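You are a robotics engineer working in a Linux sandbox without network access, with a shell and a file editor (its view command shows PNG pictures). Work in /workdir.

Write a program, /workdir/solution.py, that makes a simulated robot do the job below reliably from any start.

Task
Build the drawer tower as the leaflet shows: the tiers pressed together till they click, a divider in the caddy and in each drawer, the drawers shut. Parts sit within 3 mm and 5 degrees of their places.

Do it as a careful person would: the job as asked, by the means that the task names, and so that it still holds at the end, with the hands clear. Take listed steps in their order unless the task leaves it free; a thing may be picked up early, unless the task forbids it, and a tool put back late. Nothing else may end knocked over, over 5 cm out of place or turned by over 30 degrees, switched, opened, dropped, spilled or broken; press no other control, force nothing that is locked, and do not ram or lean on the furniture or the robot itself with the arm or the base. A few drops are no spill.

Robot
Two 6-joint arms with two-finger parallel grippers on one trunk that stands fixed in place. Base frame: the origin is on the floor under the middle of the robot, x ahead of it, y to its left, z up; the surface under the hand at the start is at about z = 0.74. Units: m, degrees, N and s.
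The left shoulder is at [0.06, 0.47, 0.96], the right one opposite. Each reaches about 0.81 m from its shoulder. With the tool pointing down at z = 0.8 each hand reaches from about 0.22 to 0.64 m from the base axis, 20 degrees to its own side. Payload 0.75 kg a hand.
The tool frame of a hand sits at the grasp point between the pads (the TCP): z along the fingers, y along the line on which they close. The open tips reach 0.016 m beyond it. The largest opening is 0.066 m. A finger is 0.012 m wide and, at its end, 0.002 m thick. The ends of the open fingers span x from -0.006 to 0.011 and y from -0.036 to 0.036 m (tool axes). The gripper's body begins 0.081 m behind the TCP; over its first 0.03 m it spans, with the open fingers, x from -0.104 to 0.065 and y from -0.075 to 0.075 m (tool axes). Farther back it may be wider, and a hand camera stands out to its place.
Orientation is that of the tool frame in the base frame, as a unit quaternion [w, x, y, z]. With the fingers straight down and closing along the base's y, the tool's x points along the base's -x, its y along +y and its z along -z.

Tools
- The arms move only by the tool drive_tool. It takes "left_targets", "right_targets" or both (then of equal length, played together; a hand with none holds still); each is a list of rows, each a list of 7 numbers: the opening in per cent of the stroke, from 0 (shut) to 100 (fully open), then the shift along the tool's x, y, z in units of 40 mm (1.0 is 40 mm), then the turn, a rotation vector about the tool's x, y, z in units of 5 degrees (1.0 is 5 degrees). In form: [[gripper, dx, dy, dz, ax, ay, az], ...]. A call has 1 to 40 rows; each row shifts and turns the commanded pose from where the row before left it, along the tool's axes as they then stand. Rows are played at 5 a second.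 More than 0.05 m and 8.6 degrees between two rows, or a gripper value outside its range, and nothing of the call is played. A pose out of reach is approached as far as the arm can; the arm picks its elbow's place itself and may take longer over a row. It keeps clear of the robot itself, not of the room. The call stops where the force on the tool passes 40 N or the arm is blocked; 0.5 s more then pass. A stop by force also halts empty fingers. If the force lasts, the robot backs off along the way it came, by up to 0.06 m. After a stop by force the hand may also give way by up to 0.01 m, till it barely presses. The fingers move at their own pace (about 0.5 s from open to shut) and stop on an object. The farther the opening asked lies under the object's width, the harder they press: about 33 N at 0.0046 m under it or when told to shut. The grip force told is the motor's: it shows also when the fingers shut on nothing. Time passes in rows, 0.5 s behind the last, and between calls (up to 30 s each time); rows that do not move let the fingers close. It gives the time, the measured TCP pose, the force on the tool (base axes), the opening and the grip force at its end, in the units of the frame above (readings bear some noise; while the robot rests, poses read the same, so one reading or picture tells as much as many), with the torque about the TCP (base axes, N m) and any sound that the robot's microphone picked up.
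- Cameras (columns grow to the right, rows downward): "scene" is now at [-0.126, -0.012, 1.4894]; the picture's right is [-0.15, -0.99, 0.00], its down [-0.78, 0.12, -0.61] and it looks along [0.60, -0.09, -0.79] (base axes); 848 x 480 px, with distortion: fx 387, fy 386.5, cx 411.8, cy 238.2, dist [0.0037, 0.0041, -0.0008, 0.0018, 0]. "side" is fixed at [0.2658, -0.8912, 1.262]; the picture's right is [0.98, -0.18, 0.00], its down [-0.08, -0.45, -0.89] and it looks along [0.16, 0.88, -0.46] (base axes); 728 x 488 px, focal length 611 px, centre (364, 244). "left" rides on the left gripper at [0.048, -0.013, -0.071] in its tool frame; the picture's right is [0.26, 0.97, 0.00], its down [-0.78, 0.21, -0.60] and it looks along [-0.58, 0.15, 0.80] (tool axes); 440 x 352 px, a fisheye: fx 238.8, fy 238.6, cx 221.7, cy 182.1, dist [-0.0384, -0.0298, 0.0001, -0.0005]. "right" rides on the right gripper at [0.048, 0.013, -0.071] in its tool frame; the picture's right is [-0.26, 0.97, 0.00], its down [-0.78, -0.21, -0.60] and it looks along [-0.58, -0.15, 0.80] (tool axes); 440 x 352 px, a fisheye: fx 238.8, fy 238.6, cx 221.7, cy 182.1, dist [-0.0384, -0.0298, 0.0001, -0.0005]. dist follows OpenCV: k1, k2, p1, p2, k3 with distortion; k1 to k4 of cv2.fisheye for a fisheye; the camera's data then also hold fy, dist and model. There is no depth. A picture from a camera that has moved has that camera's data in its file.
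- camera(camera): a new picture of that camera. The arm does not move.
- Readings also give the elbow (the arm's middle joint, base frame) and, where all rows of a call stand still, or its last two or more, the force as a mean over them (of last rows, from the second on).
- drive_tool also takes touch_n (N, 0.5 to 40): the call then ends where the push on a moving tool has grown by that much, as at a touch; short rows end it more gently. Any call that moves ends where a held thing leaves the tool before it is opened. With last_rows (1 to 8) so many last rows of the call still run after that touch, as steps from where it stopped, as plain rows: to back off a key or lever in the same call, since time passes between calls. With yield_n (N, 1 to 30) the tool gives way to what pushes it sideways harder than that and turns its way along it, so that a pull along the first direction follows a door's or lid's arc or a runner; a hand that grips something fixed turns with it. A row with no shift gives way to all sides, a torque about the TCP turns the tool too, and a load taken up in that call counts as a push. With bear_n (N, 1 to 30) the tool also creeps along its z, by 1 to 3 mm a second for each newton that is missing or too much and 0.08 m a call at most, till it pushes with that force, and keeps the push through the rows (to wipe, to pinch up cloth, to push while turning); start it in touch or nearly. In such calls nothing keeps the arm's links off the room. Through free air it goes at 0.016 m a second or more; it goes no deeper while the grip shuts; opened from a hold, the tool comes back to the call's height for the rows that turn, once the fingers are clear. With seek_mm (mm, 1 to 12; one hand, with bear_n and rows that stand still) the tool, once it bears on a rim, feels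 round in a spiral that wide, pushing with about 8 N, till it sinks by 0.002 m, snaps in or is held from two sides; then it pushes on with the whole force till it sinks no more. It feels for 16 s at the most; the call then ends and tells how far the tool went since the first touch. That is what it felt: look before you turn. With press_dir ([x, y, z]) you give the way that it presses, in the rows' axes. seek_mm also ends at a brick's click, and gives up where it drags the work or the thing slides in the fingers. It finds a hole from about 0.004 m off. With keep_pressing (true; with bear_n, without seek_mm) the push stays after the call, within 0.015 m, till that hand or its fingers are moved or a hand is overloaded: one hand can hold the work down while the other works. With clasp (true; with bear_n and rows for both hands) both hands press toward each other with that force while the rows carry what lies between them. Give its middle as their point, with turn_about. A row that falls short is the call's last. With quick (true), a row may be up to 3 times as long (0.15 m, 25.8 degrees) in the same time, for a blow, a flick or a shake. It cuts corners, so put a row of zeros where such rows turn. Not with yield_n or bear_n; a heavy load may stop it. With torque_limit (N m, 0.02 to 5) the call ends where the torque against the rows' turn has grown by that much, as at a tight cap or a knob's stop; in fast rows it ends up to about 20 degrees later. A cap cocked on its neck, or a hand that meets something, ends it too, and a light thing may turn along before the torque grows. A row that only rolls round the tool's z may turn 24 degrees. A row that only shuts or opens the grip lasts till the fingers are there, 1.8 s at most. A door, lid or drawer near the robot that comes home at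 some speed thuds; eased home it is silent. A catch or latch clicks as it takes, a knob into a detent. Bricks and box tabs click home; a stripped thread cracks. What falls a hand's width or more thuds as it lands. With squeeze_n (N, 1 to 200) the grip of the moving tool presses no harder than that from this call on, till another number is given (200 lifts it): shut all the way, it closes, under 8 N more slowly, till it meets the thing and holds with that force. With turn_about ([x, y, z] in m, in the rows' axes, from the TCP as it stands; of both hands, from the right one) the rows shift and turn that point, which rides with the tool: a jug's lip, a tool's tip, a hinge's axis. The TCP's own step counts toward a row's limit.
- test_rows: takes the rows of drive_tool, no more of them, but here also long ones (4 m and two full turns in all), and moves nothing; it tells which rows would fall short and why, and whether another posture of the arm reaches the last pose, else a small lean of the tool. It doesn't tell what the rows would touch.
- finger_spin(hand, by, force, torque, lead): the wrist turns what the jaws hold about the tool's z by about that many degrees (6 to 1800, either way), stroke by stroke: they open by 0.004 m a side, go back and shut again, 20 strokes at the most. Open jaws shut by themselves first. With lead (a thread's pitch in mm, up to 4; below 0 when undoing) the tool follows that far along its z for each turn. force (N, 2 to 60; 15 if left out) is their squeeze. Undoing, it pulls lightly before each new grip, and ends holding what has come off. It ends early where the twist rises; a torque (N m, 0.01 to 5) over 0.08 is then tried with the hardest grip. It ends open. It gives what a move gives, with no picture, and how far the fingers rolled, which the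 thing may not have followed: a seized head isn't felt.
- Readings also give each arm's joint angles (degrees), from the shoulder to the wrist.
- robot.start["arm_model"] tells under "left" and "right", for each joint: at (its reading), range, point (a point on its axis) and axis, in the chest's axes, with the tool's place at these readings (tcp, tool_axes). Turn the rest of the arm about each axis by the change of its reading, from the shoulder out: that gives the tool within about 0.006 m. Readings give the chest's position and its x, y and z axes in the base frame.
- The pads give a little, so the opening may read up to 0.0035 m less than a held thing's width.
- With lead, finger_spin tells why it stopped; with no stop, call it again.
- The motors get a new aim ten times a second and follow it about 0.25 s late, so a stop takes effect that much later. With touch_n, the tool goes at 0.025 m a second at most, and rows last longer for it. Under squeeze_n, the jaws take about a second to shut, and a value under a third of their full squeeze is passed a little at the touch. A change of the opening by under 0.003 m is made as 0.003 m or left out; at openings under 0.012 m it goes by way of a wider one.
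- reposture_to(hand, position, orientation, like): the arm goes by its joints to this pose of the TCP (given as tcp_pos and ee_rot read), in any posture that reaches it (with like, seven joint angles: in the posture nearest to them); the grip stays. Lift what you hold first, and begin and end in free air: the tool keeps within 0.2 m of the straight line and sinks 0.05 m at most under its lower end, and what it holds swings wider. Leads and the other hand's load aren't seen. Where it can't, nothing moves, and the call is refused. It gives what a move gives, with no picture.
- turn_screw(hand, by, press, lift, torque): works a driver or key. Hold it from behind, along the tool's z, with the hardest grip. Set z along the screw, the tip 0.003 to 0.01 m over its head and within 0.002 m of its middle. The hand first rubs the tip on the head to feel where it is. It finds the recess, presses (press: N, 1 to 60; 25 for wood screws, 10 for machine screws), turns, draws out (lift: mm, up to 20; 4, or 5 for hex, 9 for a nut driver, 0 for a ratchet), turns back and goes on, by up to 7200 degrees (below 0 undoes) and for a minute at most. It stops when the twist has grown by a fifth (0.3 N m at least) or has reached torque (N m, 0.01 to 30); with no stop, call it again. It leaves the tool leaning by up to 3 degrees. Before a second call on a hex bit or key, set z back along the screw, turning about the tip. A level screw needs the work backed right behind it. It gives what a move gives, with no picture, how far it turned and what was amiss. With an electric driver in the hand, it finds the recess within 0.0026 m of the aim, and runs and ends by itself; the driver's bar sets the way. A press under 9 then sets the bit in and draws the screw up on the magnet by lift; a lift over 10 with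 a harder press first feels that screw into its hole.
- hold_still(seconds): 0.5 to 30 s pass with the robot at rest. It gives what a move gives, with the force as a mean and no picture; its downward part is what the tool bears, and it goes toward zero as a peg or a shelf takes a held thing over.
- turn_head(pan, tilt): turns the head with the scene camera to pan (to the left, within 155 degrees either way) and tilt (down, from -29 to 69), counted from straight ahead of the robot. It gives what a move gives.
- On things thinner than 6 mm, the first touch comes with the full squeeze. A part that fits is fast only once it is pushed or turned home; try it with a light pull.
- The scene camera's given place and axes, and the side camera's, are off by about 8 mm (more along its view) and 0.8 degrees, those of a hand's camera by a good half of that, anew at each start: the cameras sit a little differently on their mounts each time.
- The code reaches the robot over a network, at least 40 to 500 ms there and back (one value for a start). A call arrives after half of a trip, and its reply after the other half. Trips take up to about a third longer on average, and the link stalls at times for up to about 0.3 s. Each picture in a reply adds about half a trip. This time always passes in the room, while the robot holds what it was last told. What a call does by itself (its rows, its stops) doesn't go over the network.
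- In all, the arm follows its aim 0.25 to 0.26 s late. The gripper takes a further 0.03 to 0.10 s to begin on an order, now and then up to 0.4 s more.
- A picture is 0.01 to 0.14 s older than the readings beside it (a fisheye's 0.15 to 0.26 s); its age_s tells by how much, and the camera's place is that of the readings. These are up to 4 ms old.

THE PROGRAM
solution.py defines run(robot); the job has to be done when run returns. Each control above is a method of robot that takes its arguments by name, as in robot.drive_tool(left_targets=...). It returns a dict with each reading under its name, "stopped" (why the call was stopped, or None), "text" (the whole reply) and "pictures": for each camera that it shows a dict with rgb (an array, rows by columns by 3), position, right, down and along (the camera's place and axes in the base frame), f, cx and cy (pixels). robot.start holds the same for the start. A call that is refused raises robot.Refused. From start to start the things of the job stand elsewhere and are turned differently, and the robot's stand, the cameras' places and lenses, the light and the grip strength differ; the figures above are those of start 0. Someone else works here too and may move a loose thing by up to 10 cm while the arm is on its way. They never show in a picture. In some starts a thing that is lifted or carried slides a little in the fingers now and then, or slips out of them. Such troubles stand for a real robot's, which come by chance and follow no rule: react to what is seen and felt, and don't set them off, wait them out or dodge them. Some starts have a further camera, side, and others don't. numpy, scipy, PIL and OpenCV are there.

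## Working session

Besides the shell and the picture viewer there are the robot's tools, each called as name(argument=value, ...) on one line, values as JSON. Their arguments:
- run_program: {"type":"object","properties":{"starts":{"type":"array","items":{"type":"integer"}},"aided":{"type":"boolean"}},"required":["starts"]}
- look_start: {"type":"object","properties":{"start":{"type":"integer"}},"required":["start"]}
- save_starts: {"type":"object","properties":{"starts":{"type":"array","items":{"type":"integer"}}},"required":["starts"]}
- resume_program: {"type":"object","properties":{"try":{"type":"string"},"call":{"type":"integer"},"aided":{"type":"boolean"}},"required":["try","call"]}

Start 0 reads:
t: 0.0
left_tcp_pos: [0.3588, 0.2122, 1.0066]
left_ee_rot: [-0.007, 0.001, 1.0, 0.005]
left_force: [-0.2, -0.7, 0.4]
left_wrist_torque: [-0.03, -0.03, 0.01]
left_opening: 0.0659
left_finger_force: 0.1
left_joint angles: [40.7, 8.1, 0.0, 90.0, 0.1, 82.9, 40.6]
left_elbow: [0.1371, 0.4041, 1.249]
right_tcp_pos: [0.3432, -0.0791, 1.0016]
right_ee_rot: [-0.004, -0.002, 1.0, -0.007]
right_force: [-1.0, -0.7, -0.1]
right_wrist_torque: [-0.01, -0.02, -0.02]
right_opening: 0.0659
right_finger_force: 0.0
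right_joint angles: [54.1, 26.3, 0.0, 64.0, 0.0, 90.7, 53.8]
right_elbow: [0.169, -0.319, 1.2029]
chest position: [0.0001, 0.0001, 0.9599]
chest axes: [[1.0, 0.0, 0.0], [0.0, 1.0, 0.0], [0.0, 0.0, 1.0]]
head pan, tilt: [-8.4, 52.5]
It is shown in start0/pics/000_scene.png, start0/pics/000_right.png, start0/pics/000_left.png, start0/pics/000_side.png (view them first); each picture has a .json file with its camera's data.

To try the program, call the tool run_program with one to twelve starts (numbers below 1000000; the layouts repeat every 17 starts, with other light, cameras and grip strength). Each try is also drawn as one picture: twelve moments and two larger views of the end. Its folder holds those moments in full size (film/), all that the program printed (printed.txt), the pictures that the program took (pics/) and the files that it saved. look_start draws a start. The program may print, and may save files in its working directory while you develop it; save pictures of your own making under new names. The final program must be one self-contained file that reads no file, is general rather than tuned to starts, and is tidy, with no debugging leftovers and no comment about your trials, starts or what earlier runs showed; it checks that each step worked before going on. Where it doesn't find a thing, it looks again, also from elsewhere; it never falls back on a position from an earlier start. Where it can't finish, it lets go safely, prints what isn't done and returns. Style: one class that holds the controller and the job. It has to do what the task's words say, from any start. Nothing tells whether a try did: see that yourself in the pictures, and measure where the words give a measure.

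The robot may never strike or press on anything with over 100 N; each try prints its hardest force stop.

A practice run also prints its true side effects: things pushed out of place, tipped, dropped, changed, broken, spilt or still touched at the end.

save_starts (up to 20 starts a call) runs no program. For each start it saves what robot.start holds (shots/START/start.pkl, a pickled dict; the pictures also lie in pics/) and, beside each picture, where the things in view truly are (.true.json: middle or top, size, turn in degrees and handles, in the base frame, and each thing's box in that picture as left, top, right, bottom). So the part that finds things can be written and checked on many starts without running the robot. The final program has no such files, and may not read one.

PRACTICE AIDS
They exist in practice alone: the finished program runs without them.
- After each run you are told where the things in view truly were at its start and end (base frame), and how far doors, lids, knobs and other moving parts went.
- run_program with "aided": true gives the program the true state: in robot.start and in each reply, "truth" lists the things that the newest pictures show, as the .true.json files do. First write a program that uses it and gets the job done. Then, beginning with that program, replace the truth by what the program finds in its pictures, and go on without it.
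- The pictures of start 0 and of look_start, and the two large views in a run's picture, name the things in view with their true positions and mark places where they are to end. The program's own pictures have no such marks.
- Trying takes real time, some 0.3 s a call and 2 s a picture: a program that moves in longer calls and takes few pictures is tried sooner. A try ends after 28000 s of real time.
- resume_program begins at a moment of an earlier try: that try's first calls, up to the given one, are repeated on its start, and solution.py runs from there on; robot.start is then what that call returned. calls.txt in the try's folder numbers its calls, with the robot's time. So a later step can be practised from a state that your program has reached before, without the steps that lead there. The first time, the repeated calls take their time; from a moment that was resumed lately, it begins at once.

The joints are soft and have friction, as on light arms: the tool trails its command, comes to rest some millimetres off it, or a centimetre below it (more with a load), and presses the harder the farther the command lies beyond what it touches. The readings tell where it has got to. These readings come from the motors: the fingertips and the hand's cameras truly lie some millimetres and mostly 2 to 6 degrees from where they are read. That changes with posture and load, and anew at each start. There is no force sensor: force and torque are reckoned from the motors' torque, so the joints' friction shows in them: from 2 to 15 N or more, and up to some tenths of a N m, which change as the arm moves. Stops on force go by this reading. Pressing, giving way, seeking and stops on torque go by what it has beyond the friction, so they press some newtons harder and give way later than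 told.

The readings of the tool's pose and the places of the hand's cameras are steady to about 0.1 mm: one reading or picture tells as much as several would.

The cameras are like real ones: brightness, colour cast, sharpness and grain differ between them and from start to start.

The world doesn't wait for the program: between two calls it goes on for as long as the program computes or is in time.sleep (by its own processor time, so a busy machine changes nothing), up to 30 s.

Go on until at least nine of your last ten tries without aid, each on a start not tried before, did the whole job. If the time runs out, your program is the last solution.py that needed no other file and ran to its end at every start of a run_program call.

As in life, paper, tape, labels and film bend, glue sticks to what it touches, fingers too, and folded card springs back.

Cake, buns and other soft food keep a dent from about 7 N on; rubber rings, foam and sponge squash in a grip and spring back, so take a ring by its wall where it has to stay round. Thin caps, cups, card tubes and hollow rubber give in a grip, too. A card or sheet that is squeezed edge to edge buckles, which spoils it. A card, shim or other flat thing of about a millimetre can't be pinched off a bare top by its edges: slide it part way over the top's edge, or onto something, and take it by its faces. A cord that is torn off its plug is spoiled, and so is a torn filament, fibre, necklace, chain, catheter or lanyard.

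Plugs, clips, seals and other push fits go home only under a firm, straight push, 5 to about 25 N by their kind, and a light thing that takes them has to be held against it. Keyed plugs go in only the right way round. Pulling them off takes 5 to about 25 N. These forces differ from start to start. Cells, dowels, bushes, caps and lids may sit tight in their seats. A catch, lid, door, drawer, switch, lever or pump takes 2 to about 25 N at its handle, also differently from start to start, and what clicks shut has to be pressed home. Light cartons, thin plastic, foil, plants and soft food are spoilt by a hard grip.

```bash
cd /workdir && ls -laR . | head -50 && cat start0/pics/*.json && nproc && free -g && python3 -c "import cv2, scipy, numpy; print(cv2.__version__, scipy.__version__, numpy.__version__)"; python3 --version; pip list 2>/dev/null
```

```text
.:
total 16
drwxr-xr-x  4 agent agent 4096 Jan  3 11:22 .
drwxr-xr-x 22 root  root  4096 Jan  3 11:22 ..
drwxr-xr-x  2 agent agent 4096 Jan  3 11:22 pics
drwxr-xr-x  3 agent agent 4096 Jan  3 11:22 start0

./pics:
total 8
drwxr-xr-x 2 agent agent 4096 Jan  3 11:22 .
drwxr-xr-x 4 agent agent 4096 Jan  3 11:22 ..

./start0:
total 12
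drwxr-xr-x 3 agent agent 4096 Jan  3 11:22 .
drwxr-xr-x 4 agent agent 4096 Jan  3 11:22 ..
drwxr-xr-x 2 agent agent 4096 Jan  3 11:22 pics

./start0/pics:
total 1388
drwxr-xr-x 2 agent agent   4096 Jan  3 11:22 .
drwxr-xr-x 3 agent agent   4096 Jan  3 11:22 ..
-rw-r--r-- 1 agent agent    273 Jan  1  1970 000_left.json
-rw-r--r-- 1 agent agent 206721 Jan  1  1970 000_left.png
-rw-r--r-- 1 agent agent    273 Jan  1  1970 000_right.json
-rw-r--r-- 1 agent agent 247968 Jan  1  1970 000_right.png
-rw-r--r-- 1 agent agent    277 Jan  1  1970 000_scene.json
-rw-r--r-- 1 agent agent 464412 Jan  1  1970 000_scene.png
-rw-r--r-- 1 agent agent    197 Jan  1  1970 000_side.json
-rw-r--r-- 1 agent agent 467887 Jan  1  1970 000_side.png
{"position": [0.3119, 0.1991, 1.0781], "right": [-0.254, 0.9671, 0.0147], "down": [0.784, 0.197, 0.5888], "along": [0.5665, 0.1612, -0.8082], "f": 238.8, "cx": 221.7, "cy": 182.1, "fy": 238.6, "dist": [-0.0384, -0.0298, 0.0001, -0.0005], "model": "fisheye", "age_s": 0.169}{"position": [0.2963, -0.0661, 1.0736], "right": [0.2518, 0.9677, -0.014], "down": [0.782, -0.195, 0.592], "along": [0.5701, -0.16, -0.8058], "f": 238.8, "cx": 221.7, "cy": 182.1, "fy": 238.6, "dist": [-0.0384, -0.0298, 0.0001, -0.0005], "model": "fisheye", "age_s": 0.179}{"position": [-0.126, -0.012, 1.4894], "right": [-0.1466, -0.9892, 0.0], "down": [-0.7845, 0.1162, -0.6091], "along": [0.6025, -0.0893, -0.7931], "f": 387.0, "cx": 411.8, "cy": 238.2, "fy": 386.5, "dist": [0.0037, 0.0041, -0.0008, 0.0018, 0], "model": "radial", "age_s": 0.111}{"position": [0.2658, -0.8912, 1.262], "right": [0.9839, -0.1789, 0.0], "down": [-0.0818, -0.4497, -0.8894], "along": [0.1591, 0.8751, -0.457], "f": 611.0, "cx": 364.0, "cy": 244.0, "age_s": 0.127}2
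               total        used        free      shared  buff/cache   available
Mem:               3           0           3           0           0           3
Swap:              0           0           0
4.12.0 1.16.1 2.3.5
Python 3.13.15
```

View /workdir/start0/pics/000_scene.png

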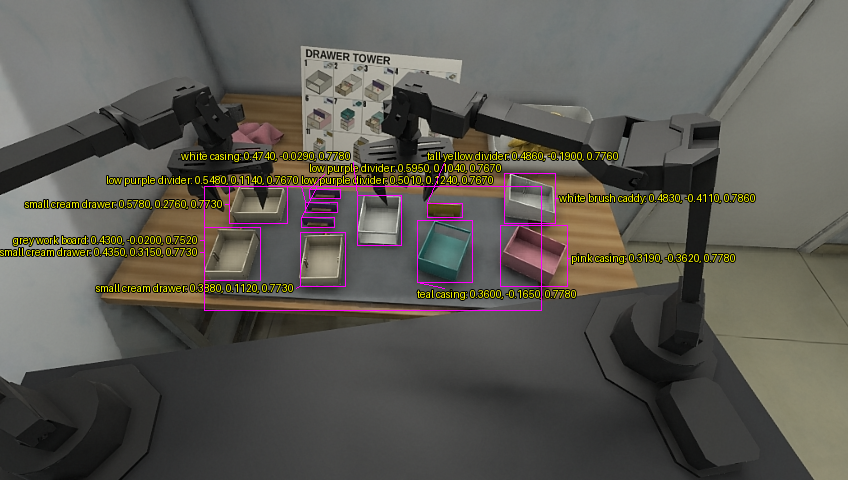

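View /workdir/start0/pics/000_right.png

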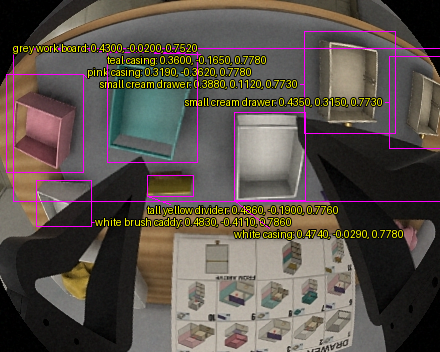

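View /workdir/start0/pics/000_left.png

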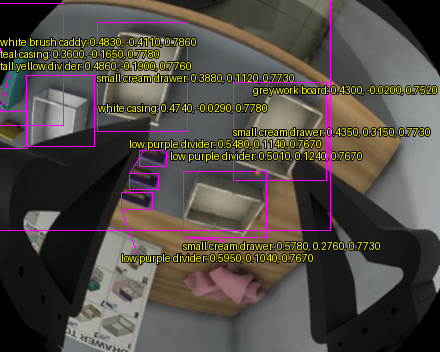

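View /workdir/start0/pics/000_side.png

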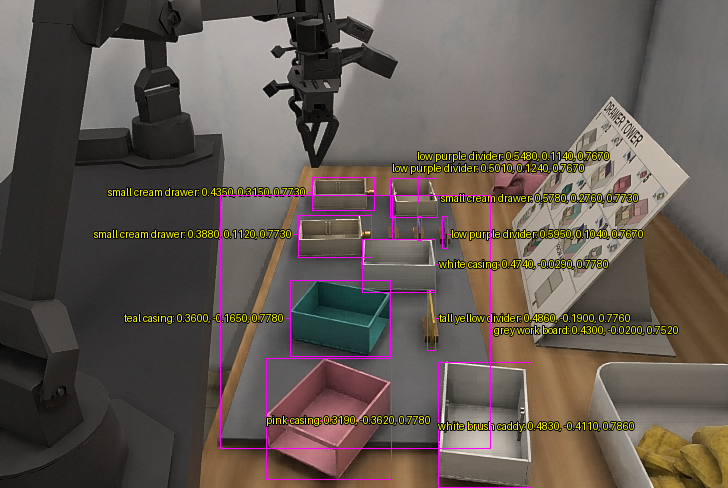

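save_starts(starts=[0,1,2,3,4,5,6,7,8,9,10,11,12,13,14,15,16])

```text
shots/0: start.pkl, pics/000_scene.true.json, pics/000_right.true.json, pics/000_left.true.json, pics/000_side.true.json
shots/1: start.pkl, pics/000_scene.true.json, pics/000_right.true.json, pics/000_left.true.json, pics/000_side.true.json
shots/2: start.pkl, pics/000_scene.true.json, pics/000_right.true.json, pics/000_left.true.json, pics/000_side.true.json
shots/3: start.pkl, pics/000_scene.true.json, pics/000_right.true.json, pics/000_left.true.json, pics/000_side.true.json
shots/4: start.pkl, pics/000_scene.true.json, pics/000_right.true.json, pics/000_left.true.json, pics/000_side.true.json
shots/5: start.pkl, pics/000_scene.true.json, pics/000_right.true.json, pics/000_left.true.json, pics/000_side.true.json
shots/6: start.pkl, pics/000_scene.true.json, pics/000_right.true.json, pics/000_left.true.json, pics/000_side.true.json
shots/7: start.pkl, pics/000_scene.true.json, pics/000_right.true.json, pics/000_left.true.json, pics/000_side.true.json
shots/8: start.pkl, pics/000_scene.true.json, pics/000_right.true.json, pics/000_left.true.json, pics/000_side.true.json
shots/9: start.pkl, pics/000_scene.true.json, pics/000_right.true.json, pics/000_left.true.json, pics/000_side.true.json
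shots/10: start.pkl, pics/000_scene.true.json, pics/000_right.true.json, pics/000_left.true.json, pics/000_side.true.json
shots/11: start.pkl, pics/000_scene.true.json, pics/000_right.true.json, pics/000_left.true.json, pics/000_side.true.json
shots/12: start.pkl, pics/000_scene.true.json, pics/000_right.true.json, pics/000_left.true.json, pics/000_side.true.json
shots/13: start.pkl, pics/000_scene.true.json, pics/000_right.true.json, pics/000_left.true.json, pics/000_side.true.json
shots/14: start.pkl, pics/000_scene.true.json, pics/000_right.true.json, pics/000_left.true.json, pics/000_side.true.json
shots/15: start.pkl, pics/000_scene.true.json, pics/000_right.true.json, pics/000_left.true.json, pics/000_side.true.json
shots/16: start.pkl, pics/000_scene.true.json, pics/000_right.true.json, pics/000_left.true.json, pics/000_side.true.json
```

```bash
cd /workdir && ls -R shots | head -40; cat shots/0/pics/000_scene.true.json; python3 -c "
import pickle
s=pickle.load(open('shots/0/start.pkl','rb'))
for k,v in s.items():
    if k=='pictures':
        for c,p in v.items():
            print(c,{kk:(vv if kk!='rgb' else vv.shape) for kk,vv in p.items()})
    else: print(k,repr(v))
"
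```

```text
shots:
0
1
10
11
12
13
14
15
16
2
3
4
5
6
7
8
9

shots/0:
pics
start.pkl

shots/0/pics:
000_left.json
000_left.png
000_left.true.json
000_right.json
000_right.png
000_right.true.json
000_scene.json
000_scene.png
000_scene.true.json
000_side.json
000_side.png
000_side.true.json

shots/1:
pics
start.pkl
{"time_s": 0.0, "things": [{"name": "small cream drawer", "centre": [0.388, 0.112, 0.773], "size": [0.09, 0.13, 0.04], "yaw": 83.0, "tilt": 0, "foot_top_z": [0.753, 0.793], "box": [300, 232, 345, 286]}, {"name": "low purple divider", "centre": [0.501, 0.124, 0.767], "size": [0.077, 0.003, 0.029], "yaw": -102.0, "tilt": 0, "foot_top_z": [0.753, 0.782], "box": [301, 217, 334, 227]}, {"name": "small cream drawer", "centre": [0.435, 0.315, 0.773], "size": [0.09, 0.13, 0.04], "yaw": 81.0, "tilt": 0, "foot_top_z": [0.753, 0.793], "box": [204, 227, 260, 280]}, {"name": "low purple divider", "centre": [0.548, 0.114, 0.767], "size": [0.077, 0.003, 0.029], "yaw": -102.0, "tilt": 0, "foot_top_z": [0.753, 0.782], "box": [305, 202, 337, 212]}, {"name": "small cream drawer", "centre": [0.578, 0.276, 0.773], "size": [0.09, 0.13, 0.04], "yaw": 172.0, "tilt": 0, "foot_top_z": [0.753, 0.793], "box": [229, 186, 287, 223]}, {"name": "low purple divider", "centre": [0.595, 0.104, 0.767], "size": [0.077, 0.003, 0.029], "yaw": -102.0, "tilt": 0, "foot_top_z": [0.753, 0.782], "box": [309, 189, 340, 198]}, {"name": "tall yellow divider", "centre": [0.486, -0.19, 0.776], "size": [0.085, 0.003, 0.046], "yaw": -102.0, "tilt": 0, "foot_top_z": [0.753, 0.799], "box": [427, 203, 462, 217]}, {"name": "pink casing", "centre": [0.319, -0.362, 0.778], "size": [0.092, 0.116, 0.051], "yaw": -40.0, "tilt": 0, "foot_top_z": [0.753, 0.804], "box": [500, 225, 567, 286]}, {"name": "teal casing", "centre":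 [0.36, -0.165, 0.778], "size": [0.092, 0.116, 0.051], "yaw": 60.0, "tilt": 0, "foot_top_z": [0.753, 0.804], "box": [417, 220, 472, 282]}, {"name": "white brush caddy", "centre": [0.483, -0.411, 0.786], "size": [0.092, 0.116, 0.067], "yaw": -19.0, "tilt": 0, "foot_top_z": [0.753, 0.82], "box": [504, 173, 555, 223]}, {"name": "grey work board", "centre": [0.43, -0.02, 0.752], "size": [0.74, 0.33, 0.025], "yaw": -102.0, "tilt": 0, "foot_top_z": [0.74, 0.765], "box": [204, 186, 541, 310]}, {"name": "white casing", "centre": [0.474, -0.029, 0.778], "size": [0.092, 0.116, 0.051], "yaw": -102.0, "tilt": 0, "foot_top_z": [0.753, 0.804], "box": [357, 195, 401, 245]}]}stopped None
text 't: 0.0\nleft_tcp_pos: [0.3588, 0.2122, 1.0066]\nleft_ee_rot: [-0.007, 0.001, 1.0, 0.005]\nleft_force: [-0.2, -0.7, 0.4]\nleft_wrist_torque: [-0.03, -0.03, 0.01]\nleft_opening: 0.0659\nleft_finger_force: 0.1\nleft_joint angles: [40.7, 8.1, 0.0, 90.0, 0.1, 82.9, 40.6]\nleft_elbow: [0.1371, 0.4041, 1.249]\nright_tcp_pos: [0.3432, -0.0791, 1.0016]\nright_ee_rot: [-0.004, -0.002, 1.0, -0.007]\nright_force: [-1.0, -0.7, -0.1]\nright_wrist_torque: [-0.01, -0.02, -0.02]\nright_opening: 0.0659\nright_finger_force: 0.0\nright_joint angles: [54.1, 26.3, 0.0, 64.0, 0.0, 90.7, 53.8]\nright_elbow: [0.169, -0.319, 1.2029]\nchest position: [0.0001, 0.0001, 0.9599]\nchest axes: [[1.0, 0.0, 0.0], [0.0, 1.0, 0.0], [0.0, 0.0, 1.0]]\nhead pan, tilt: [-8.4, 52.5]'
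t 0.0
left_tcp_pos [0.3588, 0.2122, 1.0066]
left_ee_rot [-0.007, 0.001, 1.0, 0.005]
left_force [-0.2, -0.7, 0.4]
left_wrist_torque [-0.03, -0.03, 0.01]
left_opening 0.0659
left_finger_force 0.1
left_joint angles [40.7, 8.1, 0.0, 90.0, 0.1, 82.9, 40.6]
left_elbow [0.1371, 0.4041, 1.249]
right_tcp_pos [0.3432, -0.0791, 1.0016]
right_ee_rot [-0.004, -0.002, 1.0, -0.007]
right_force [-1.0, -0.7, -0.1]
right_wrist_torque [-0.01, -0.02, -0.02]
right_opening 0.0659
right_finger_force 0.0
right_joint angles [54.1, 26.3, 0.0, 64.0, 0.0, 90.7, 53.8]
right_elbow [0.169, -0.319, 1.2029]
chest position [0.0001, 0.0001, 0.9599]
chest axes [[1.0, 0.0, 0.0], [0.0, 1.0, 0.0], [0.0, 0.0, 1.0]]
head pan, tilt [-8.4, 52.5]
scene {'position': array([-0.126 , -0.012 ,  1.4894]), 'right': array([-0.1466, -0.9892,  0.    ]), 'down': array([-0.7845,  0.1162, -0.6091]), 'along': array([ 0.6025, -0.0893, -0.7931]), 'f': 387.0, 'cx': 411.8, 'cy': 238.2, 'fy': 386.5, 'dist': array([ 0.0037,  0.0041, -0.0008,  0.0018,  0.    ]), 'model': 'radial', 'age_s': 0.111, 'rgb': (480, 848, 3)}
right {'position': array([ 0.2963, -0.0661,  1.0736]), 'right': array([ 0.2518,  0.9677, -0.014 ]), 'down': array([ 0.782, -0.195,  0.592]), 'along': array([ 0.5701, -0.16  , -0.8058]), 'f': 238.8, 'cx': 221.7, 'cy': 182.1, 'fy': 238.6, 'dist': array([-0.0384, -0.0298,  0.0001, -0.0005]), 'model': 'fisheye', 'age_s': 0.179, 'rgb': (352, 440, 3)}
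left {'position': array([0.3119, 0.1991, 1.0781]), 'right': array([-0.254 ,  0.9671,  0.0147]), 'down': array([0.784 , 0.197 , 0.5888]), 'along': array([ 0.5665,  0.1612, -0.8082]), 'f': 238.8, 'cx': 221.7, 'cy': 182.1, 'fy': 238.6, 'dist': array([-0.0384, -0.0298,  0.0001, -0.0005]), 'model': 'fisheye', 'age_s': 0.169, 'rgb': (352, 440, 3)}
side {'position': array([ 0.2658, -0.8912,  1.262 ]), 'right': array([ 0.9839, -0.1789,  0.    ]), 'down': array([-0.0818, -0.4497, -0.8894]), 'along': array([ 0.1591,  0.8751, -0.457 ]), 'f': 611.0, 'cx': 364.0, 'cy': 244.0, 'age_s': 0.127, 'rgb': (488, 728, 3)}
arm_model {'left': {'at': [40.75, 8.08, 0.0, 90.03, 0.08, 82.89, 40.58], 'range': [[-175.0, 175.0], [-104.0, 70.0], [0.0, 0.0], [2.0, 178.0], [-175.0, 175.0], [-105.0, 126.0], [-175.0, 175.0]], 'point': [[0.06, 0.47, -0.0481], [0.06, 0.47, 0.0], [0.06, 0.47, 0.0], [0.1366, 0.404, 0.2887], [0.2866, 0.2748, 0.2604], [0.3616, 0.2101, 0.2463], [0.3601, 0.2112, 0.1416]], 'axis': [[0.0, 0.0, -1.0], [0.6527, 0.7576, 0.0], [0.0, 0.0, 0.0], [0.6527, 0.7576, 0.0], [-0.75, 0.6462, 0.141], [0.6526, 0.7577, -0.0013], [0.014, -0.0103, 0.9998]], 'slides': [False, False, False, False, False, False, False], 'tcp': [0.3589, 0.2122, 0.0466], 'tool_axes': [[-0.9999, 0.0019, 0.0132], [0.002, 0.9999, 0.0103], [-0.0132, 0.0103, -0.9999]]}, 'right': {'at': [54.09, 26.27, 0.0, 63.96, 0.01, 90.71, 53.8], 'range': [[-175.0, 175.0], [-104.0, 70.0], [0.0, 0.0], [2.0, 178.0], [-175.0, 175.0], [-105.0, 126.0], [-175.0, 175.0]], 'point': [[0.06, -0.47, -0.048], [0.06, -0.47, 0.0], [0.06, -0.47, 0.0], [0.1692, -0.3192, 0.2427], [0.2865, -0.1572, 0.2419], [0.3451, -0.0762, 0.2415], [0.3441, -0.0776, 0.1367]], 'axis': [[0.0, 0.0, 1.0], [-0.8099, 0.5865, 0.0], [0.0, 0.0, 0.0], [-0.8099, 0.5865, 0.0], [0.5865,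 0.8099, -0.0041], [-0.8099, 0.5865, 0.0002], [-0.0099, -0.0132, -0.9999]], 'slides': [False, False, False, False, False, False, False], 'tcp': [0.3432, -0.0789, 0.0417], 'tool_axes': [[-0.9999, -0.0043, 0.0091], [-0.0044, 0.9999, -0.0132], [-0.0091, -0.0132, -0.9999]]}}
```

```bash
cd /workdir && mkdir -p tmp && python3 -c "
import cv2,numpy as np
for g in range(3):
    ims=[cv2.imread(f'shots/{i}/pics/000_scene.png') for i in range(g*6,min(17,g*6+6))]
    while len(ims)<6: ims.append(np.zeros_like(ims[0]))
    print([i.shape for i in ims])
    cv2.imwrite(f'tmp/scene{g}.png',np.vstack([np.hstack(ims[2*k:2*k+2]) for k in range(3)]))
"
python3 - <<'E'
import json,pickle
for i in range(17):
    s=pickle.load(open(f'/workdir/shots/{i}/start.pkl','rb'))
    th={}
    for c in s['pictures']:
        for t in json.load(open(f'/workdir/shots/{i}/pics/000_{c}.true.json'))['things']:
            th[(t['name'],tuple(t['centre']))]=t
    print('---',i,list(s['pictures']),s['head pan, tilt'],s['chest position'],s['left_tcp_pos'],s['right_tcp_pos'])
    for k in sorted(th):
        t=th[k];print('  ',t['name'],t['centre'],t['size'],t['yaw'],t['foot_top_z'][0])
E
```

```text
[(480, 848, 3), (480, 848, 3), (480, 848, 3), (480, 848, 3), (480, 848, 3), (480, 848, 3)]
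[(480, 848, 3), (480, 848, 3), (480, 848, 3), (480, 848, 3), (480, 848, 3), (480, 848, 3)]
[(480, 848, 3), (480, 848, 3), (480, 848, 3), (480, 848, 3), (480, 848, 3), (480, 848, 3)]
--- 0 ['scene', 'right', 'left', 'side'] [-8.4, 52.5] [0.0001, 0.0001, 0.9599] [0.3588, 0.2122, 1.0066] [0.3432, -0.0791, 1.0016]
   grey work board [0.43, -0.02, 0.752] [0.74, 0.33, 0.025] -102.0 0.74
   low purple divider [0.501, 0.124, 0.767] [0.077, 0.003, 0.029] -102.0 0.753
   low purple divider [0.548, 0.114, 0.767] [0.077, 0.003, 0.029] -102.0 0.753
   low purple divider [0.595, 0.104, 0.767] [0.077, 0.003, 0.029] -102.0 0.753
   pink casing [0.319, -0.362, 0.778] [0.092, 0.116, 0.051] -40.0 0.753
   small cream drawer [0.388, 0.112, 0.773] [0.09, 0.13, 0.04] 83.0 0.753
   small cream drawer [0.435, 0.315, 0.773] [0.09, 0.13, 0.04] 81.0 0.753
   small cream drawer [0.578, 0.276, 0.773] [0.09, 0.13, 0.04] 172.0 0.753
   tall yellow divider [0.486, -0.19, 0.776] [0.085, 0.003, 0.046] -102.0 0.753
   teal casing [0.36, -0.165, 0.778] [0.092, 0.116, 0.051] 60.0 0.753
   white brush caddy [0.483, -0.411, 0.786] [0.092, 0.116, 0.067] -19.0 0.753
   white casing [0.474, -0.029, 0.778] [0.092, 0.116, 0.051] -102.0 0.753
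--- 1 ['scene', 'right', 'left', 'side'] [-0.3, 55.6] [-0.0, 0.0001, 0.9599] [0.343, 0.2394, 1.075] [0.3435, -0.0746, 0.9702]
   grey work board [0.451, -0.026, 0.752] [0.74, 0.33, 0.025] -100.0 0.74
   low purple divider [0.518, 0.12, 0.767] [0.077, 0.003, 0.029] -100.0 0.753
   low purple divider [0.565, 0.111, 0.767] [0.077, 0.003, 0.029] -100.0 0.753
   low purple divider [0.612, 0.103, 0.767] [0.077, 0.003, 0.029] -100.0 0.753
   pink casing [0.318, -0.393, 0.776] [0.092, 0.116, 0.051] -155.0 0.739
   small cream drawer [0.367, 0.158, 0.773] [0.09, 0.13, 0.04] 152.0 0.753
   small cream drawer [0.428, 0.347, 0.773] [0.09, 0.13, 0.04] 65.0 0.753
   small cream drawer [0.593, 0.277, 0.773] [0.09, 0.13, 0.04] 61.0 0.753
   tall yellow divider [0.512, -0.194, 0.776] [0.085, 0.003, 0.046] -100.0 0.753
   teal casing [0.338, -0.044, 0.778] [0.092, 0.116, 0.051] -107.0 0.753
   white brush caddy [0.513, -0.393, 0.786] [0.092, 0.116, 0.067] 35.0 0.753
   white casing [0.495, -0.034, 0.778] [0.092, 0.116, 0.051] -100.0 0.753
--- 2 ['scene', 'right', 'left', 'side'] [2.5, 45.3] [-0.0002, -0.0001, 0.96] [0.3701, 0.1924, 1.0281] [0.2723, -0.0961, 1.0551]
   grey work board [0.46, -0.038, 0.752] [0.74, 0.33, 0.025] -104.0 0.74
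   low purple divider [0.536, 0.103, 0.767] [0.077, 0.003, 0.029] -104.0 0.753
   low purple divider [0.582, 0.092, 0.767] [0.077, 0.003, 0.029] -104.0 0.753
   low purple divider [0.629, 0.08, 0.767] [0.077, 0.003, 0.029] -104.0 0.753
   pink casing [0.286, -0.363, 0.778] [0.092, 0.116, 0.051] -122.0 0.753
   small cream drawer [0.378, 0.095, 0.773] [0.09, 0.13, 0.04] -124.0 0.753
   small cream drawer [0.465, 0.338, 0.773] [0.09, 0.13, 0.04] 25.0 0.753
   small cream drawer [0.613, 0.228, 0.773] [0.09, 0.13, 0.04] -102.0 0.753
   tall yellow divider [0.51, -0.21, 0.776] [0.085, 0.003, 0.046] -104.0 0.753
   teal casing [0.326, -0.151, 0.778] [0.092, 0.116, 0.051] 170.0 0.753
   white brush caddy [0.5, -0.425, 0.786] [0.092, 0.116, 0.067] -144.0 0.753
   white casing [0.504, -0.049, 0.778] [0.092, 0.116, 0.051] -104.0 0.753
--- 3 ['scene', 'right', 'left', 'side'] [9.9, 60.1] [0.0, 0.0002, 0.96] [0.3786, 0.4172, 1.0089] [0.3513, -0.0141, 0.9688]
   grey work board [0.435, 0.055, 0.752] [0.74, 0.33, 0.025] -87.0 0.74
   low purple divider [0.467, 0.212, 0.767] [0.077, 0.003, 0.029] -87.0 0.753
   low purple divider [0.514, 0.215, 0.767] [0.077, 0.003, 0.029] -87.0 0.753
   low purple divider [0.562, 0.217, 0.767] [0.077, 0.003, 0.029] -87.0 0.753
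   pink casing [0.345, -0.244, 0.778] [0.092, 0.116, 0.051] 99.0 0.753
   small cream drawer [0.293, 0.39, 0.773] [0.09, 0.13, 0.04] 173.0 0.753
   small cream drawer [0.343, 0.215, 0.773] [0.09, 0.13, 0.04] -84.0 0.753
   small cream drawer [0.487, 0.414, 0.773] [0.09, 0.13, 0.04] -14.0 0.753
   tall yellow divider [0.533, -0.095, 0.776] [0.085, 0.003, 0.046] -87.0 0.753
   teal casing [0.325, 0.047, 0.778] [0.092, 0.116, 0.051] 161.0 0.753
   white brush caddy [0.632, -0.264, 0.784] [0.092, 0.116, 0.067] -169.0 0.739
   white casing [0.48, 0.058, 0.778] [0.092, 0.116, 0.051] -87.0 0.753
--- 4 ['scene', 'right', 'left', 'side'] [15.9, 45.3] [-0.0001, -0.0001, 0.9601] [0.3493, 0.2292, 1.0364] [0.3496, -0.0398, 0.9999]
   grey work board [0.507, 0.016, 0.752] [0.74, 0.33, 0.025] -92.0 0.74
   low purple divider [0.553, 0.169, 0.767] [0.077, 0.003, 0.029] -92.0 0.753
   low purple divider [0.601, 0.167, 0.767] [0.077, 0.003, 0.029] -92.0 0.753
   low purple divider [0.649, 0.165, 0.767] [0.077, 0.003, 0.029] -92.0 0.753
   pink casing [0.383, -0.272, 0.778] [0.092, 0.116, 0.051] -178.0 0.753
   small cream drawer [0.426, 0.362, 0.773] [0.09, 0.13, 0.04] 139.0 0.753
   small cream drawer [0.431, 0.183, 0.773] [0.09, 0.13, 0.04] -89.0 0.753
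   small cream drawer [0.591, 0.404, 0.77] [0.09, 0.13, 0.04] -169.0 0.737
   tall yellow divider [0.59, -0.143, 0.776] [0.085, 0.003, 0.046] -92.0 0.753
   teal casing [0.405, -0.03, 0.778] [0.092, 0.116, 0.051] -69.0 0.753
   white brush caddy [0.582, -0.323, 0.786] [0.092, 0.116, 0.067] -144.0 0.753
   white casing [0.552, 0.014, 0.778] [0.092, 0.116, 0.051] -92.0 0.753
--- 5 ['scene', 'right', 'left', 'side'] [5.8, 52.1] [-0.0001, -0.0002, 0.9599] [0.3812, 0.3662, 1.0687] [0.3513, -0.0182, 0.9686]
   grey work board [0.452, 0.082, 0.752] [0.74, 0.33, 0.025] -98.0 0.74
   low purple divider [0.512, 0.231, 0.767] [0.077, 0.003, 0.029] -98.0 0.753
   low purple divider [0.559, 0.224, 0.767] [0.077, 0.003, 0.029] -98.0 0.753
   low purple divider [0.607, 0.218, 0.767] [0.077, 0.003, 0.029] -98.0 0.753
   pink casing [0.313, -0.205, 0.778] [0.092, 0.116, 0.051] 89.0 0.753
   small cream drawer [0.374, 0.13, 0.773] [0.09, 0.13, 0.04] -12.0 0.753
   small cream drawer [0.394, 0.407, 0.773] [0.09, 0.13, 0.04] 129.0 0.753
   small cream drawer [0.574, 0.363, 0.773] [0.09, 0.13, 0.04] -96.0 0.753
   tall yellow divider [0.52, -0.083, 0.776] [0.085, 0.003, 0.046] -98.0 0.753
   teal casing [0.33, -0.046, 0.778] [0.092, 0.116, 0.051] -42.0 0.753
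   white brush caddy [0.533, -0.284, 0.786] [0.092, 0.116, 0.067] -161.0 0.753
   white casing [0.496, 0.076, 0.778] [0.092, 0.116, 0.051] -98.0 0.753
--- 6 ['scene', 'right', 'left', 'side'] [0.5, 61.1] [-0.0001, -0.0001, 0.9601] [0.4055, 0.3484, 1.036] [0.3514, -0.0143, 0.969]
   grey work board [0.463, 0.035, 0.752] [0.74, 0.33, 0.025] -93.0 0.74
   low purple divider [0.512, 0.188, 0.767] [0.077, 0.003, 0.029] -93.0 0.753
   low purple divider [0.56, 0.185, 0.767] [0.077, 0.003, 0.029] -93.0 0.753
   low purple divider [0.608, 0.182, 0.767] [0.077, 0.003, 0.029] -93.0 0.753
   pink casing [0.472, -0.352, 0.776] [0.092, 0.116, 0.051] 15.0 0.739
   small cream drawer [0.371, 0.428, 0.771] [0.09, 0.13, 0.04] -122.0 0.739
   small cream drawer [0.389, 0.204, 0.773] [0.09, 0.13, 0.04] -90.0 0.753
   small cream drawer [0.555, 0.34, 0.773] [0.09, 0.13, 0.04] 29.0 0.753
   tall yellow divider [0.544, -0.125, 0.776] [0.085, 0.003, 0.046] -93.0 0.753
   teal casing [0.37, -0.103, 0.778] [0.092, 0.116, 0.051] 4.0 0.753
   white brush caddy [0.632, -0.316, 0.783] [0.092, 0.116, 0.067] 138.0 0.739
   white casing [0.508, 0.033, 0.778] [0.092, 0.116, 0.051] -93.0 0.753
--- 7 ['scene', 'right', 'left', 'side'] [16.5, 47.5] [-0.0001, 0.0001, 0.96] [0.3733, 0.2651, 1.0572] [0.341, -0.0861, 1.0051]
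   grey work board [0.45, 0.022, 0.752] [0.74, 0.33, 0.025] -89.0 0.74
   low purple divider [0.487, 0.178, 0.767] [0.077, 0.003, 0.029] -89.0 0.753
   low purple divider [0.535, 0.179, 0.767] [0.077, 0.003, 0.029] -89.0 0.753
   low purple divider [0.583, 0.18, 0.767] [0.077, 0.003, 0.029] -89.0 0.753
   pink casing [0.399, -0.286, 0.778] [0.092, 0.116, 0.051] -152.0 0.753
   small cream drawer [0.316, 0.382, 0.773] [0.09, 0.13, 0.04] 15.0 0.753
   small cream drawer [0.344, 0.114, 0.773] [0.09, 0.13, 0.04] -52.0 0.753
   small cream drawer [0.518, 0.413, 0.77] [0.09, 0.13, 0.04] -84.0 0.739
   tall yellow divider [0.542, -0.131, 0.776] [0.085, 0.003, 0.046] -89.0 0.753
   teal casing [0.415, -0.125, 0.778] [0.092, 0.116, 0.051] 152.0 0.753
   white brush caddy [0.591, -0.342, 0.786] [0.092, 0.116, 0.067] 63.0 0.753
   white casing [0.495, 0.023, 0.778] [0.092, 0.116, 0.051] -89.0 0.753
--- 8 ['scene', 'right', 'left', 'side'] [15.3, 47.3] [0.0001, -0.0001, 0.9599] [0.4199, 0.4038, 1.0251] [0.2819, -0.0585, 1.0599]
   grey work board [0.481, 0.042, 0.752] [0.74, 0.33, 0.025] -87.0 0.74
   low purple divider [0.514, 0.198, 0.767] [0.077, 0.003, 0.029] -87.0 0.753
   low purple divider [0.562, 0.201, 0.767] [0.077, 0.003, 0.029] -87.0 0.753
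   low purple divider [0.61, 0.203, 0.767] [0.077, 0.003, 0.029] -87.0 0.753
   pink casing [0.485, -0.272, 0.778] [0.092, 0.116, 0.051] -110.0 0.753
   small cream drawer [0.394, 0.186, 0.773] [0.09, 0.13, 0.04] -129.0 0.753
   small cream drawer [0.402, 0.387, 0.773] [0.09, 0.13, 0.04] -177.0 0.753
   small cream drawer [0.589, 0.341, 0.773] [0.09, 0.13, 0.04] 105.0 0.753
   tall yellow divider [0.578, -0.109, 0.776] [0.085, 0.003, 0.046] -87.0 0.753
   teal casing [0.393, -0.053, 0.778] [0.092, 0.116, 0.051] 92.0 0.753
   white brush caddy [0.618, -0.286, 0.786] [0.092, 0.116, 0.067] -176.0 0.753
   white casing [0.526, 0.044, 0.778] [0.092, 0.116, 0.051] -87.0 0.753
--- 9 ['scene', 'right', 'left', 'side'] [9.8, 56.4] [-0.0001, 0.0, 0.96] [0.4564, 0.3662, 1.0429] [0.2841, -0.0462, 1.0621]
   grey work board [0.488, 0.022, 0.752] [0.74, 0.33, 0.025] -89.0 0.74
   low purple divider [0.525, 0.178, 0.767] [0.077, 0.003, 0.029] -89.0 0.753
   low purple divider [0.573, 0.178, 0.767] [0.077, 0.003, 0.029] -89.0 0.753
   low purple divider [0.621, 0.179, 0.767] [0.077, 0.003, 0.029] -89.0 0.753
   pink casing [0.483, -0.364, 0.776] [0.092, 0.116, 0.051] -162.0 0.739
   small cream drawer [0.384, 0.406, 0.771] [0.09, 0.13, 0.04] 117.0 0.739
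   small cream drawer [0.451, 0.153, 0.773] [0.09, 0.13, 0.04] 12.0 0.753
   small cream drawer [0.568, 0.318, 0.773] [0.09, 0.13, 0.04] -87.0 0.753
   tall yellow divider [0.58, -0.132, 0.776] [0.085, 0.003, 0.046] -89.0 0.753
   teal casing [0.417, -0.119, 0.778] [0.092, 0.116, 0.051] -97.0 0.753
   white brush caddy [0.659, -0.316, 0.786] [0.092, 0.116, 0.067] 81.0 0.753
   white casing [0.533, 0.023, 0.778] [0.092, 0.116, 0.051] -89.0 0.753
--- 10 ['scene', 'right', 'left', 'side'] [8.8, 63.6] [-0.0, -0.0, 0.9601] [0.4245, 0.3705, 1.0142] [0.3441, -0.0748, 0.9704]
   grey work board [0.495, 0.025, 0.752] [0.74, 0.33, 0.025] -90.0 0.74
   low purple divider [0.535, 0.18, 0.767] [0.077, 0.003, 0.029] -90.0 0.753
   low purple divider [0.583, 0.18, 0.767] [0.077, 0.003, 0.029] -90.0 0.753
   low purple divider [0.631, 0.18, 0.767] [0.077, 0.003, 0.029] -90.0 0.753
   pink casing [0.402, -0.366, 0.775] [0.092, 0.116, 0.051] -111.0 0.739
   small cream drawer [0.392, 0.094, 0.773] [0.09, 0.13, 0.04] -146.0 0.753
   small cream drawer [0.441, 0.34, 0.773] [0.09, 0.13, 0.04] -45.0 0.753
   small cream drawer [0.601, 0.415, 0.769] [0.09, 0.13, 0.04] 93.0 0.74
   tall yellow divider [0.585, -0.13, 0.776] [0.085, 0.003, 0.046] -90.0 0.753
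   teal casing [0.394, -0.091, 0.778] [0.092, 0.116, 0.051] 71.0 0.753
   white brush caddy [0.603, -0.358, 0.785] [0.092, 0.116, 0.067] 15.0 0.739
   white casing [0.54, 0.025, 0.778] [0.092, 0.116, 0.051] -90.0 0.753
--- 11 ['scene', 'right', 'left', 'side'] [-1.5, 57.9] [-0.0, 0.0001, 0.96] [0.3408, 0.2412, 1.096] [0.3296, -0.1257, 1.0512]
   grey work board [0.493, -0.032, 0.752] [0.74, 0.33, 0.025] -102.0 0.74
   low purple divider [0.564, 0.112, 0.767] [0.077, 0.003, 0.029] -102.0 0.753
   low purple divider [0.611, 0.102, 0.767] [0.077, 0.003, 0.029] -102.0 0.753
   low purple divider [0.658, 0.092, 0.767] [0.077, 0.003, 0.029] -102.0 0.753
   pink casing [0.385, -0.339, 0.778] [0.092, 0.116, 0.051] 107.0 0.753
   small cream drawer [0.415, 0.148, 0.773] [0.09, 0.13, 0.04] 171.0 0.753
   small cream drawer [0.484, 0.336, 0.773] [0.09, 0.13, 0.04] -157.0 0.753
   small cream drawer [0.616, 0.248, 0.773] [0.09, 0.13, 0.04] -14.0 0.753
   tall yellow divider [0.549, -0.202, 0.776] [0.085, 0.003, 0.046] -102.0 0.753
   teal casing [0.396, -0.095, 0.778] [0.092, 0.116, 0.051] 159.0 0.753
   white brush caddy [0.543, -0.416, 0.786] [0.092, 0.116, 0.067] -103.0 0.753
   white casing [0.537, -0.041, 0.778] [0.092, 0.116, 0.051] -102.0 0.753
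--- 12 ['scene', 'right', 'left', 'side'] [1.6, 48.3] [-0.0002, -0.0, 0.96] [0.3169, 0.1562, 1.0287] [0.3435, -0.0769, 1.0308]
   grey work board [0.499, -0.011, 0.752] [0.74, 0.33, 0.025] -97.0 0.74
   low purple divider [0.558, 0.138, 0.767] [0.077, 0.003, 0.029] -97.0 0.753
   low purple divider [0.606, 0.132, 0.767] [0.077, 0.003, 0.029] -97.0 0.753
   low purple divider [0.654, 0.126, 0.767] [0.077, 0.003, 0.029] -97.0 0.753
   pink casing [0.34, -0.379, 0.776] [0.092, 0.116, 0.051] 20.0 0.739
   small cream drawer [0.404, 0.088, 0.773] [0.09, 0.13, 0.04] 56.0 0.753
   small cream drawer [0.439, 0.363, 0.773] [0.09, 0.13, 0.04] -150.0 0.753
   small cream drawer [0.623, 0.354, 0.772] [0.09, 0.13, 0.04] 149.0 0.737
   tall yellow divider [0.569, -0.176, 0.776] [0.085, 0.003, 0.046] -97.0 0.753
   teal casing [0.473, -0.217, 0.778] [0.092, 0.116, 0.051] -178.0 0.753
   white brush caddy [0.636, -0.334, 0.785] [0.092, 0.116, 0.067] 106.0 0.739
   white casing [0.544, -0.016, 0.778] [0.092, 0.116, 0.051] -97.0 0.753
--- 13 ['scene', 'right', 'left', 'side'] [-11.2, 53.1] [-0.0001, 0.0, 0.9601] [0.3562, 0.218, 1.0602] [0.276, -0.0844, 1.0562]
   grey work board [0.437, -0.01, 0.752] [0.74, 0.33, 0.025] -99.0 0.74
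   low purple divider [0.5, 0.137, 0.767] [0.077, 0.003, 0.029] -99.0 0.753
   low purple divider [0.548, 0.13, 0.767] [0.077, 0.003, 0.029] -99.0 0.753
   low purple divider [0.595, 0.122, 0.767] [0.077, 0.003, 0.029] -99.0 0.753
   pink casing [0.298, -0.359, 0.778] [0.092, 0.116, 0.051] 86.0 0.753
   small cream drawer [0.368, 0.151, 0.773] [0.09, 0.13, 0.04] 58.0 0.753
   small cream drawer [0.393, 0.303, 0.773] [0.09, 0.13, 0.04] 106.0 0.753
   small cream drawer [0.573, 0.29, 0.773] [0.09, 0.13, 0.04] 37.0 0.753
   tall yellow divider [0.501, -0.177, 0.776] [0.085, 0.003, 0.046] -99.0 0.753
   teal casing [0.371, -0.197, 0.778] [0.092, 0.116, 0.051] -23.0 0.753
   white brush caddy [0.536, -0.397, 0.786] [0.092, 0.116, 0.067] 22.0 0.753
   white casing [0.481, -0.017, 0.778] [0.092, 0.116, 0.051] -99.0 0.753
--- 14 ['scene', 'right', 'left', 'side'] [6.4, 52.7] [-0.0001, 0.0001, 0.96] [0.3166, 0.157, 1.0468] [0.2719, -0.0962, 1.0867]
   grey work board [0.43, -0.027, 0.752] [0.74, 0.33, 0.025] -98.0 0.74
   low purple divider [0.491, 0.121, 0.767] [0.077, 0.003, 0.029] -98.0 0.753
   low purple divider [0.539, 0.114, 0.767] [0.077, 0.003, 0.029] -98.0 0.753
   low purple divider [0.586, 0.108, 0.767] [0.077, 0.003, 0.029] -98.0 0.753
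   pink casing [0.338, -0.323, 0.778] [0.092, 0.116, 0.051] -78.0 0.753
   small cream drawer [0.345, 0.104, 0.773] [0.09, 0.13, 0.04] -175.0 0.753
   small cream drawer [0.443, 0.285, 0.773] [0.09, 0.13, 0.04] -147.0 0.753
   small cream drawer [0.6, 0.233, 0.773] [0.09, 0.13, 0.04] -112.0 0.753
   tall yellow divider [0.499, -0.193, 0.776] [0.085, 0.003, 0.046] -98.0 0.753
   teal casing [0.323, -0.067, 0.778] [0.092, 0.116, 0.051] 176.0 0.753
   white brush caddy [0.498, -0.389, 0.786] [0.092, 0.116, 0.067] -46.0 0.753
   white casing [0.475, -0.033, 0.778] [0.092, 0.116, 0.051] -98.0 0.753
--- 15 ['scene', 'right', 'left', 'side'] [5.1, 63.1] [-0.0, -0.0002, 0.9599] [0.3306, 0.2552, 1.0451] [0.3438, -0.0746, 0.9963]
   grey work board [0.469, 0.023, 0.752] [0.74, 0.33, 0.025] -100.0 0.74
   low purple divider [0.535, 0.169, 0.767] [0.077, 0.003, 0.029] -100.0 0.753
   low purple divider [0.582, 0.161, 0.767] [0.077, 0.003, 0.029] -100.0 0.753
   low purple divider [0.63, 0.153, 0.767] [0.077, 0.003, 0.029] -100.0 0.753
   pink casing [0.333, -0.346, 0.775] [0.092, 0.116, 0.051] -96.0 0.739
   small cream drawer [0.366, 0.123, 0.773] [0.09, 0.13, 0.04] -48.0 0.753
   small cream drawer [0.413, 0.334, 0.773] [0.09, 0.13, 0.04] 75.0 0.753
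   small cream drawer [0.584, 0.359, 0.773] [0.09, 0.13, 0.04] 43.0 0.753
   tall yellow divider [0.531, -0.145, 0.776] [0.085, 0.003, 0.046] -100.0 0.753
   teal casing [0.355, -0.115, 0.778] [0.092, 0.116, 0.051] 86.0 0.753
   white brush caddy [0.6, -0.303, 0.784] [0.092, 0.116, 0.067] 57.0 0.739
   white casing [0.513, 0.016, 0.778] [0.092, 0.116, 0.051] -100.0 0.753
--- 16 ['scene', 'right', 'left', 'side'] [8.9, 43.8] [0.0, 0.0001, 0.9599] [0.3104, 0.3691, 1.0164] [0.3515, -0.0011, 0.9694]
   drawer tower leaflet [0.731, 0.16, 0.873] [0.42, 0.193, 0.265] -77.0 0.74
   grey work board [0.377, 0.071, 0.752] [0.74, 0.33, 0.025] -88.0 0.74
   low purple divider [0.411, 0.228, 0.767] [0.077, 0.003, 0.029] -88.0 0.753
   low purple divider [0.459, 0.23, 0.767] [0.077, 0.003, 0.029] -88.0 0.753
   low purple divider [0.507, 0.232, 0.767] [0.077, 0.003, 0.029] -88.0 0.753
   pink casing [0.349, -0.324, 0.775] [0.092, 0.116, 0.051] -179.0 0.739
   small cream drawer [0.261, 0.413, 0.773] [0.09, 0.13, 0.04] 70.0 0.753
   small cream drawer [0.311, 0.215, 0.773] [0.09, 0.13, 0.04] -113.0 0.753
   small cream drawer [0.446, 0.402, 0.773] [0.09, 0.13, 0.04] -174.0 0.753
   tall yellow divider [0.474, -0.08, 0.776] [0.085, 0.003, 0.046] -88.0 0.753
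   teal casing [0.359, -0.139, 0.778] [0.092, 0.116, 0.051] -124.0 0.753
   white brush caddy [0.53, -0.232, 0.786] [0.092, 0.116, 0.067] 138.0 0.753
   white casing [0.422, 0.073, 0.778] [0.092, 0.116, 0.051] -88.0 0.753
```

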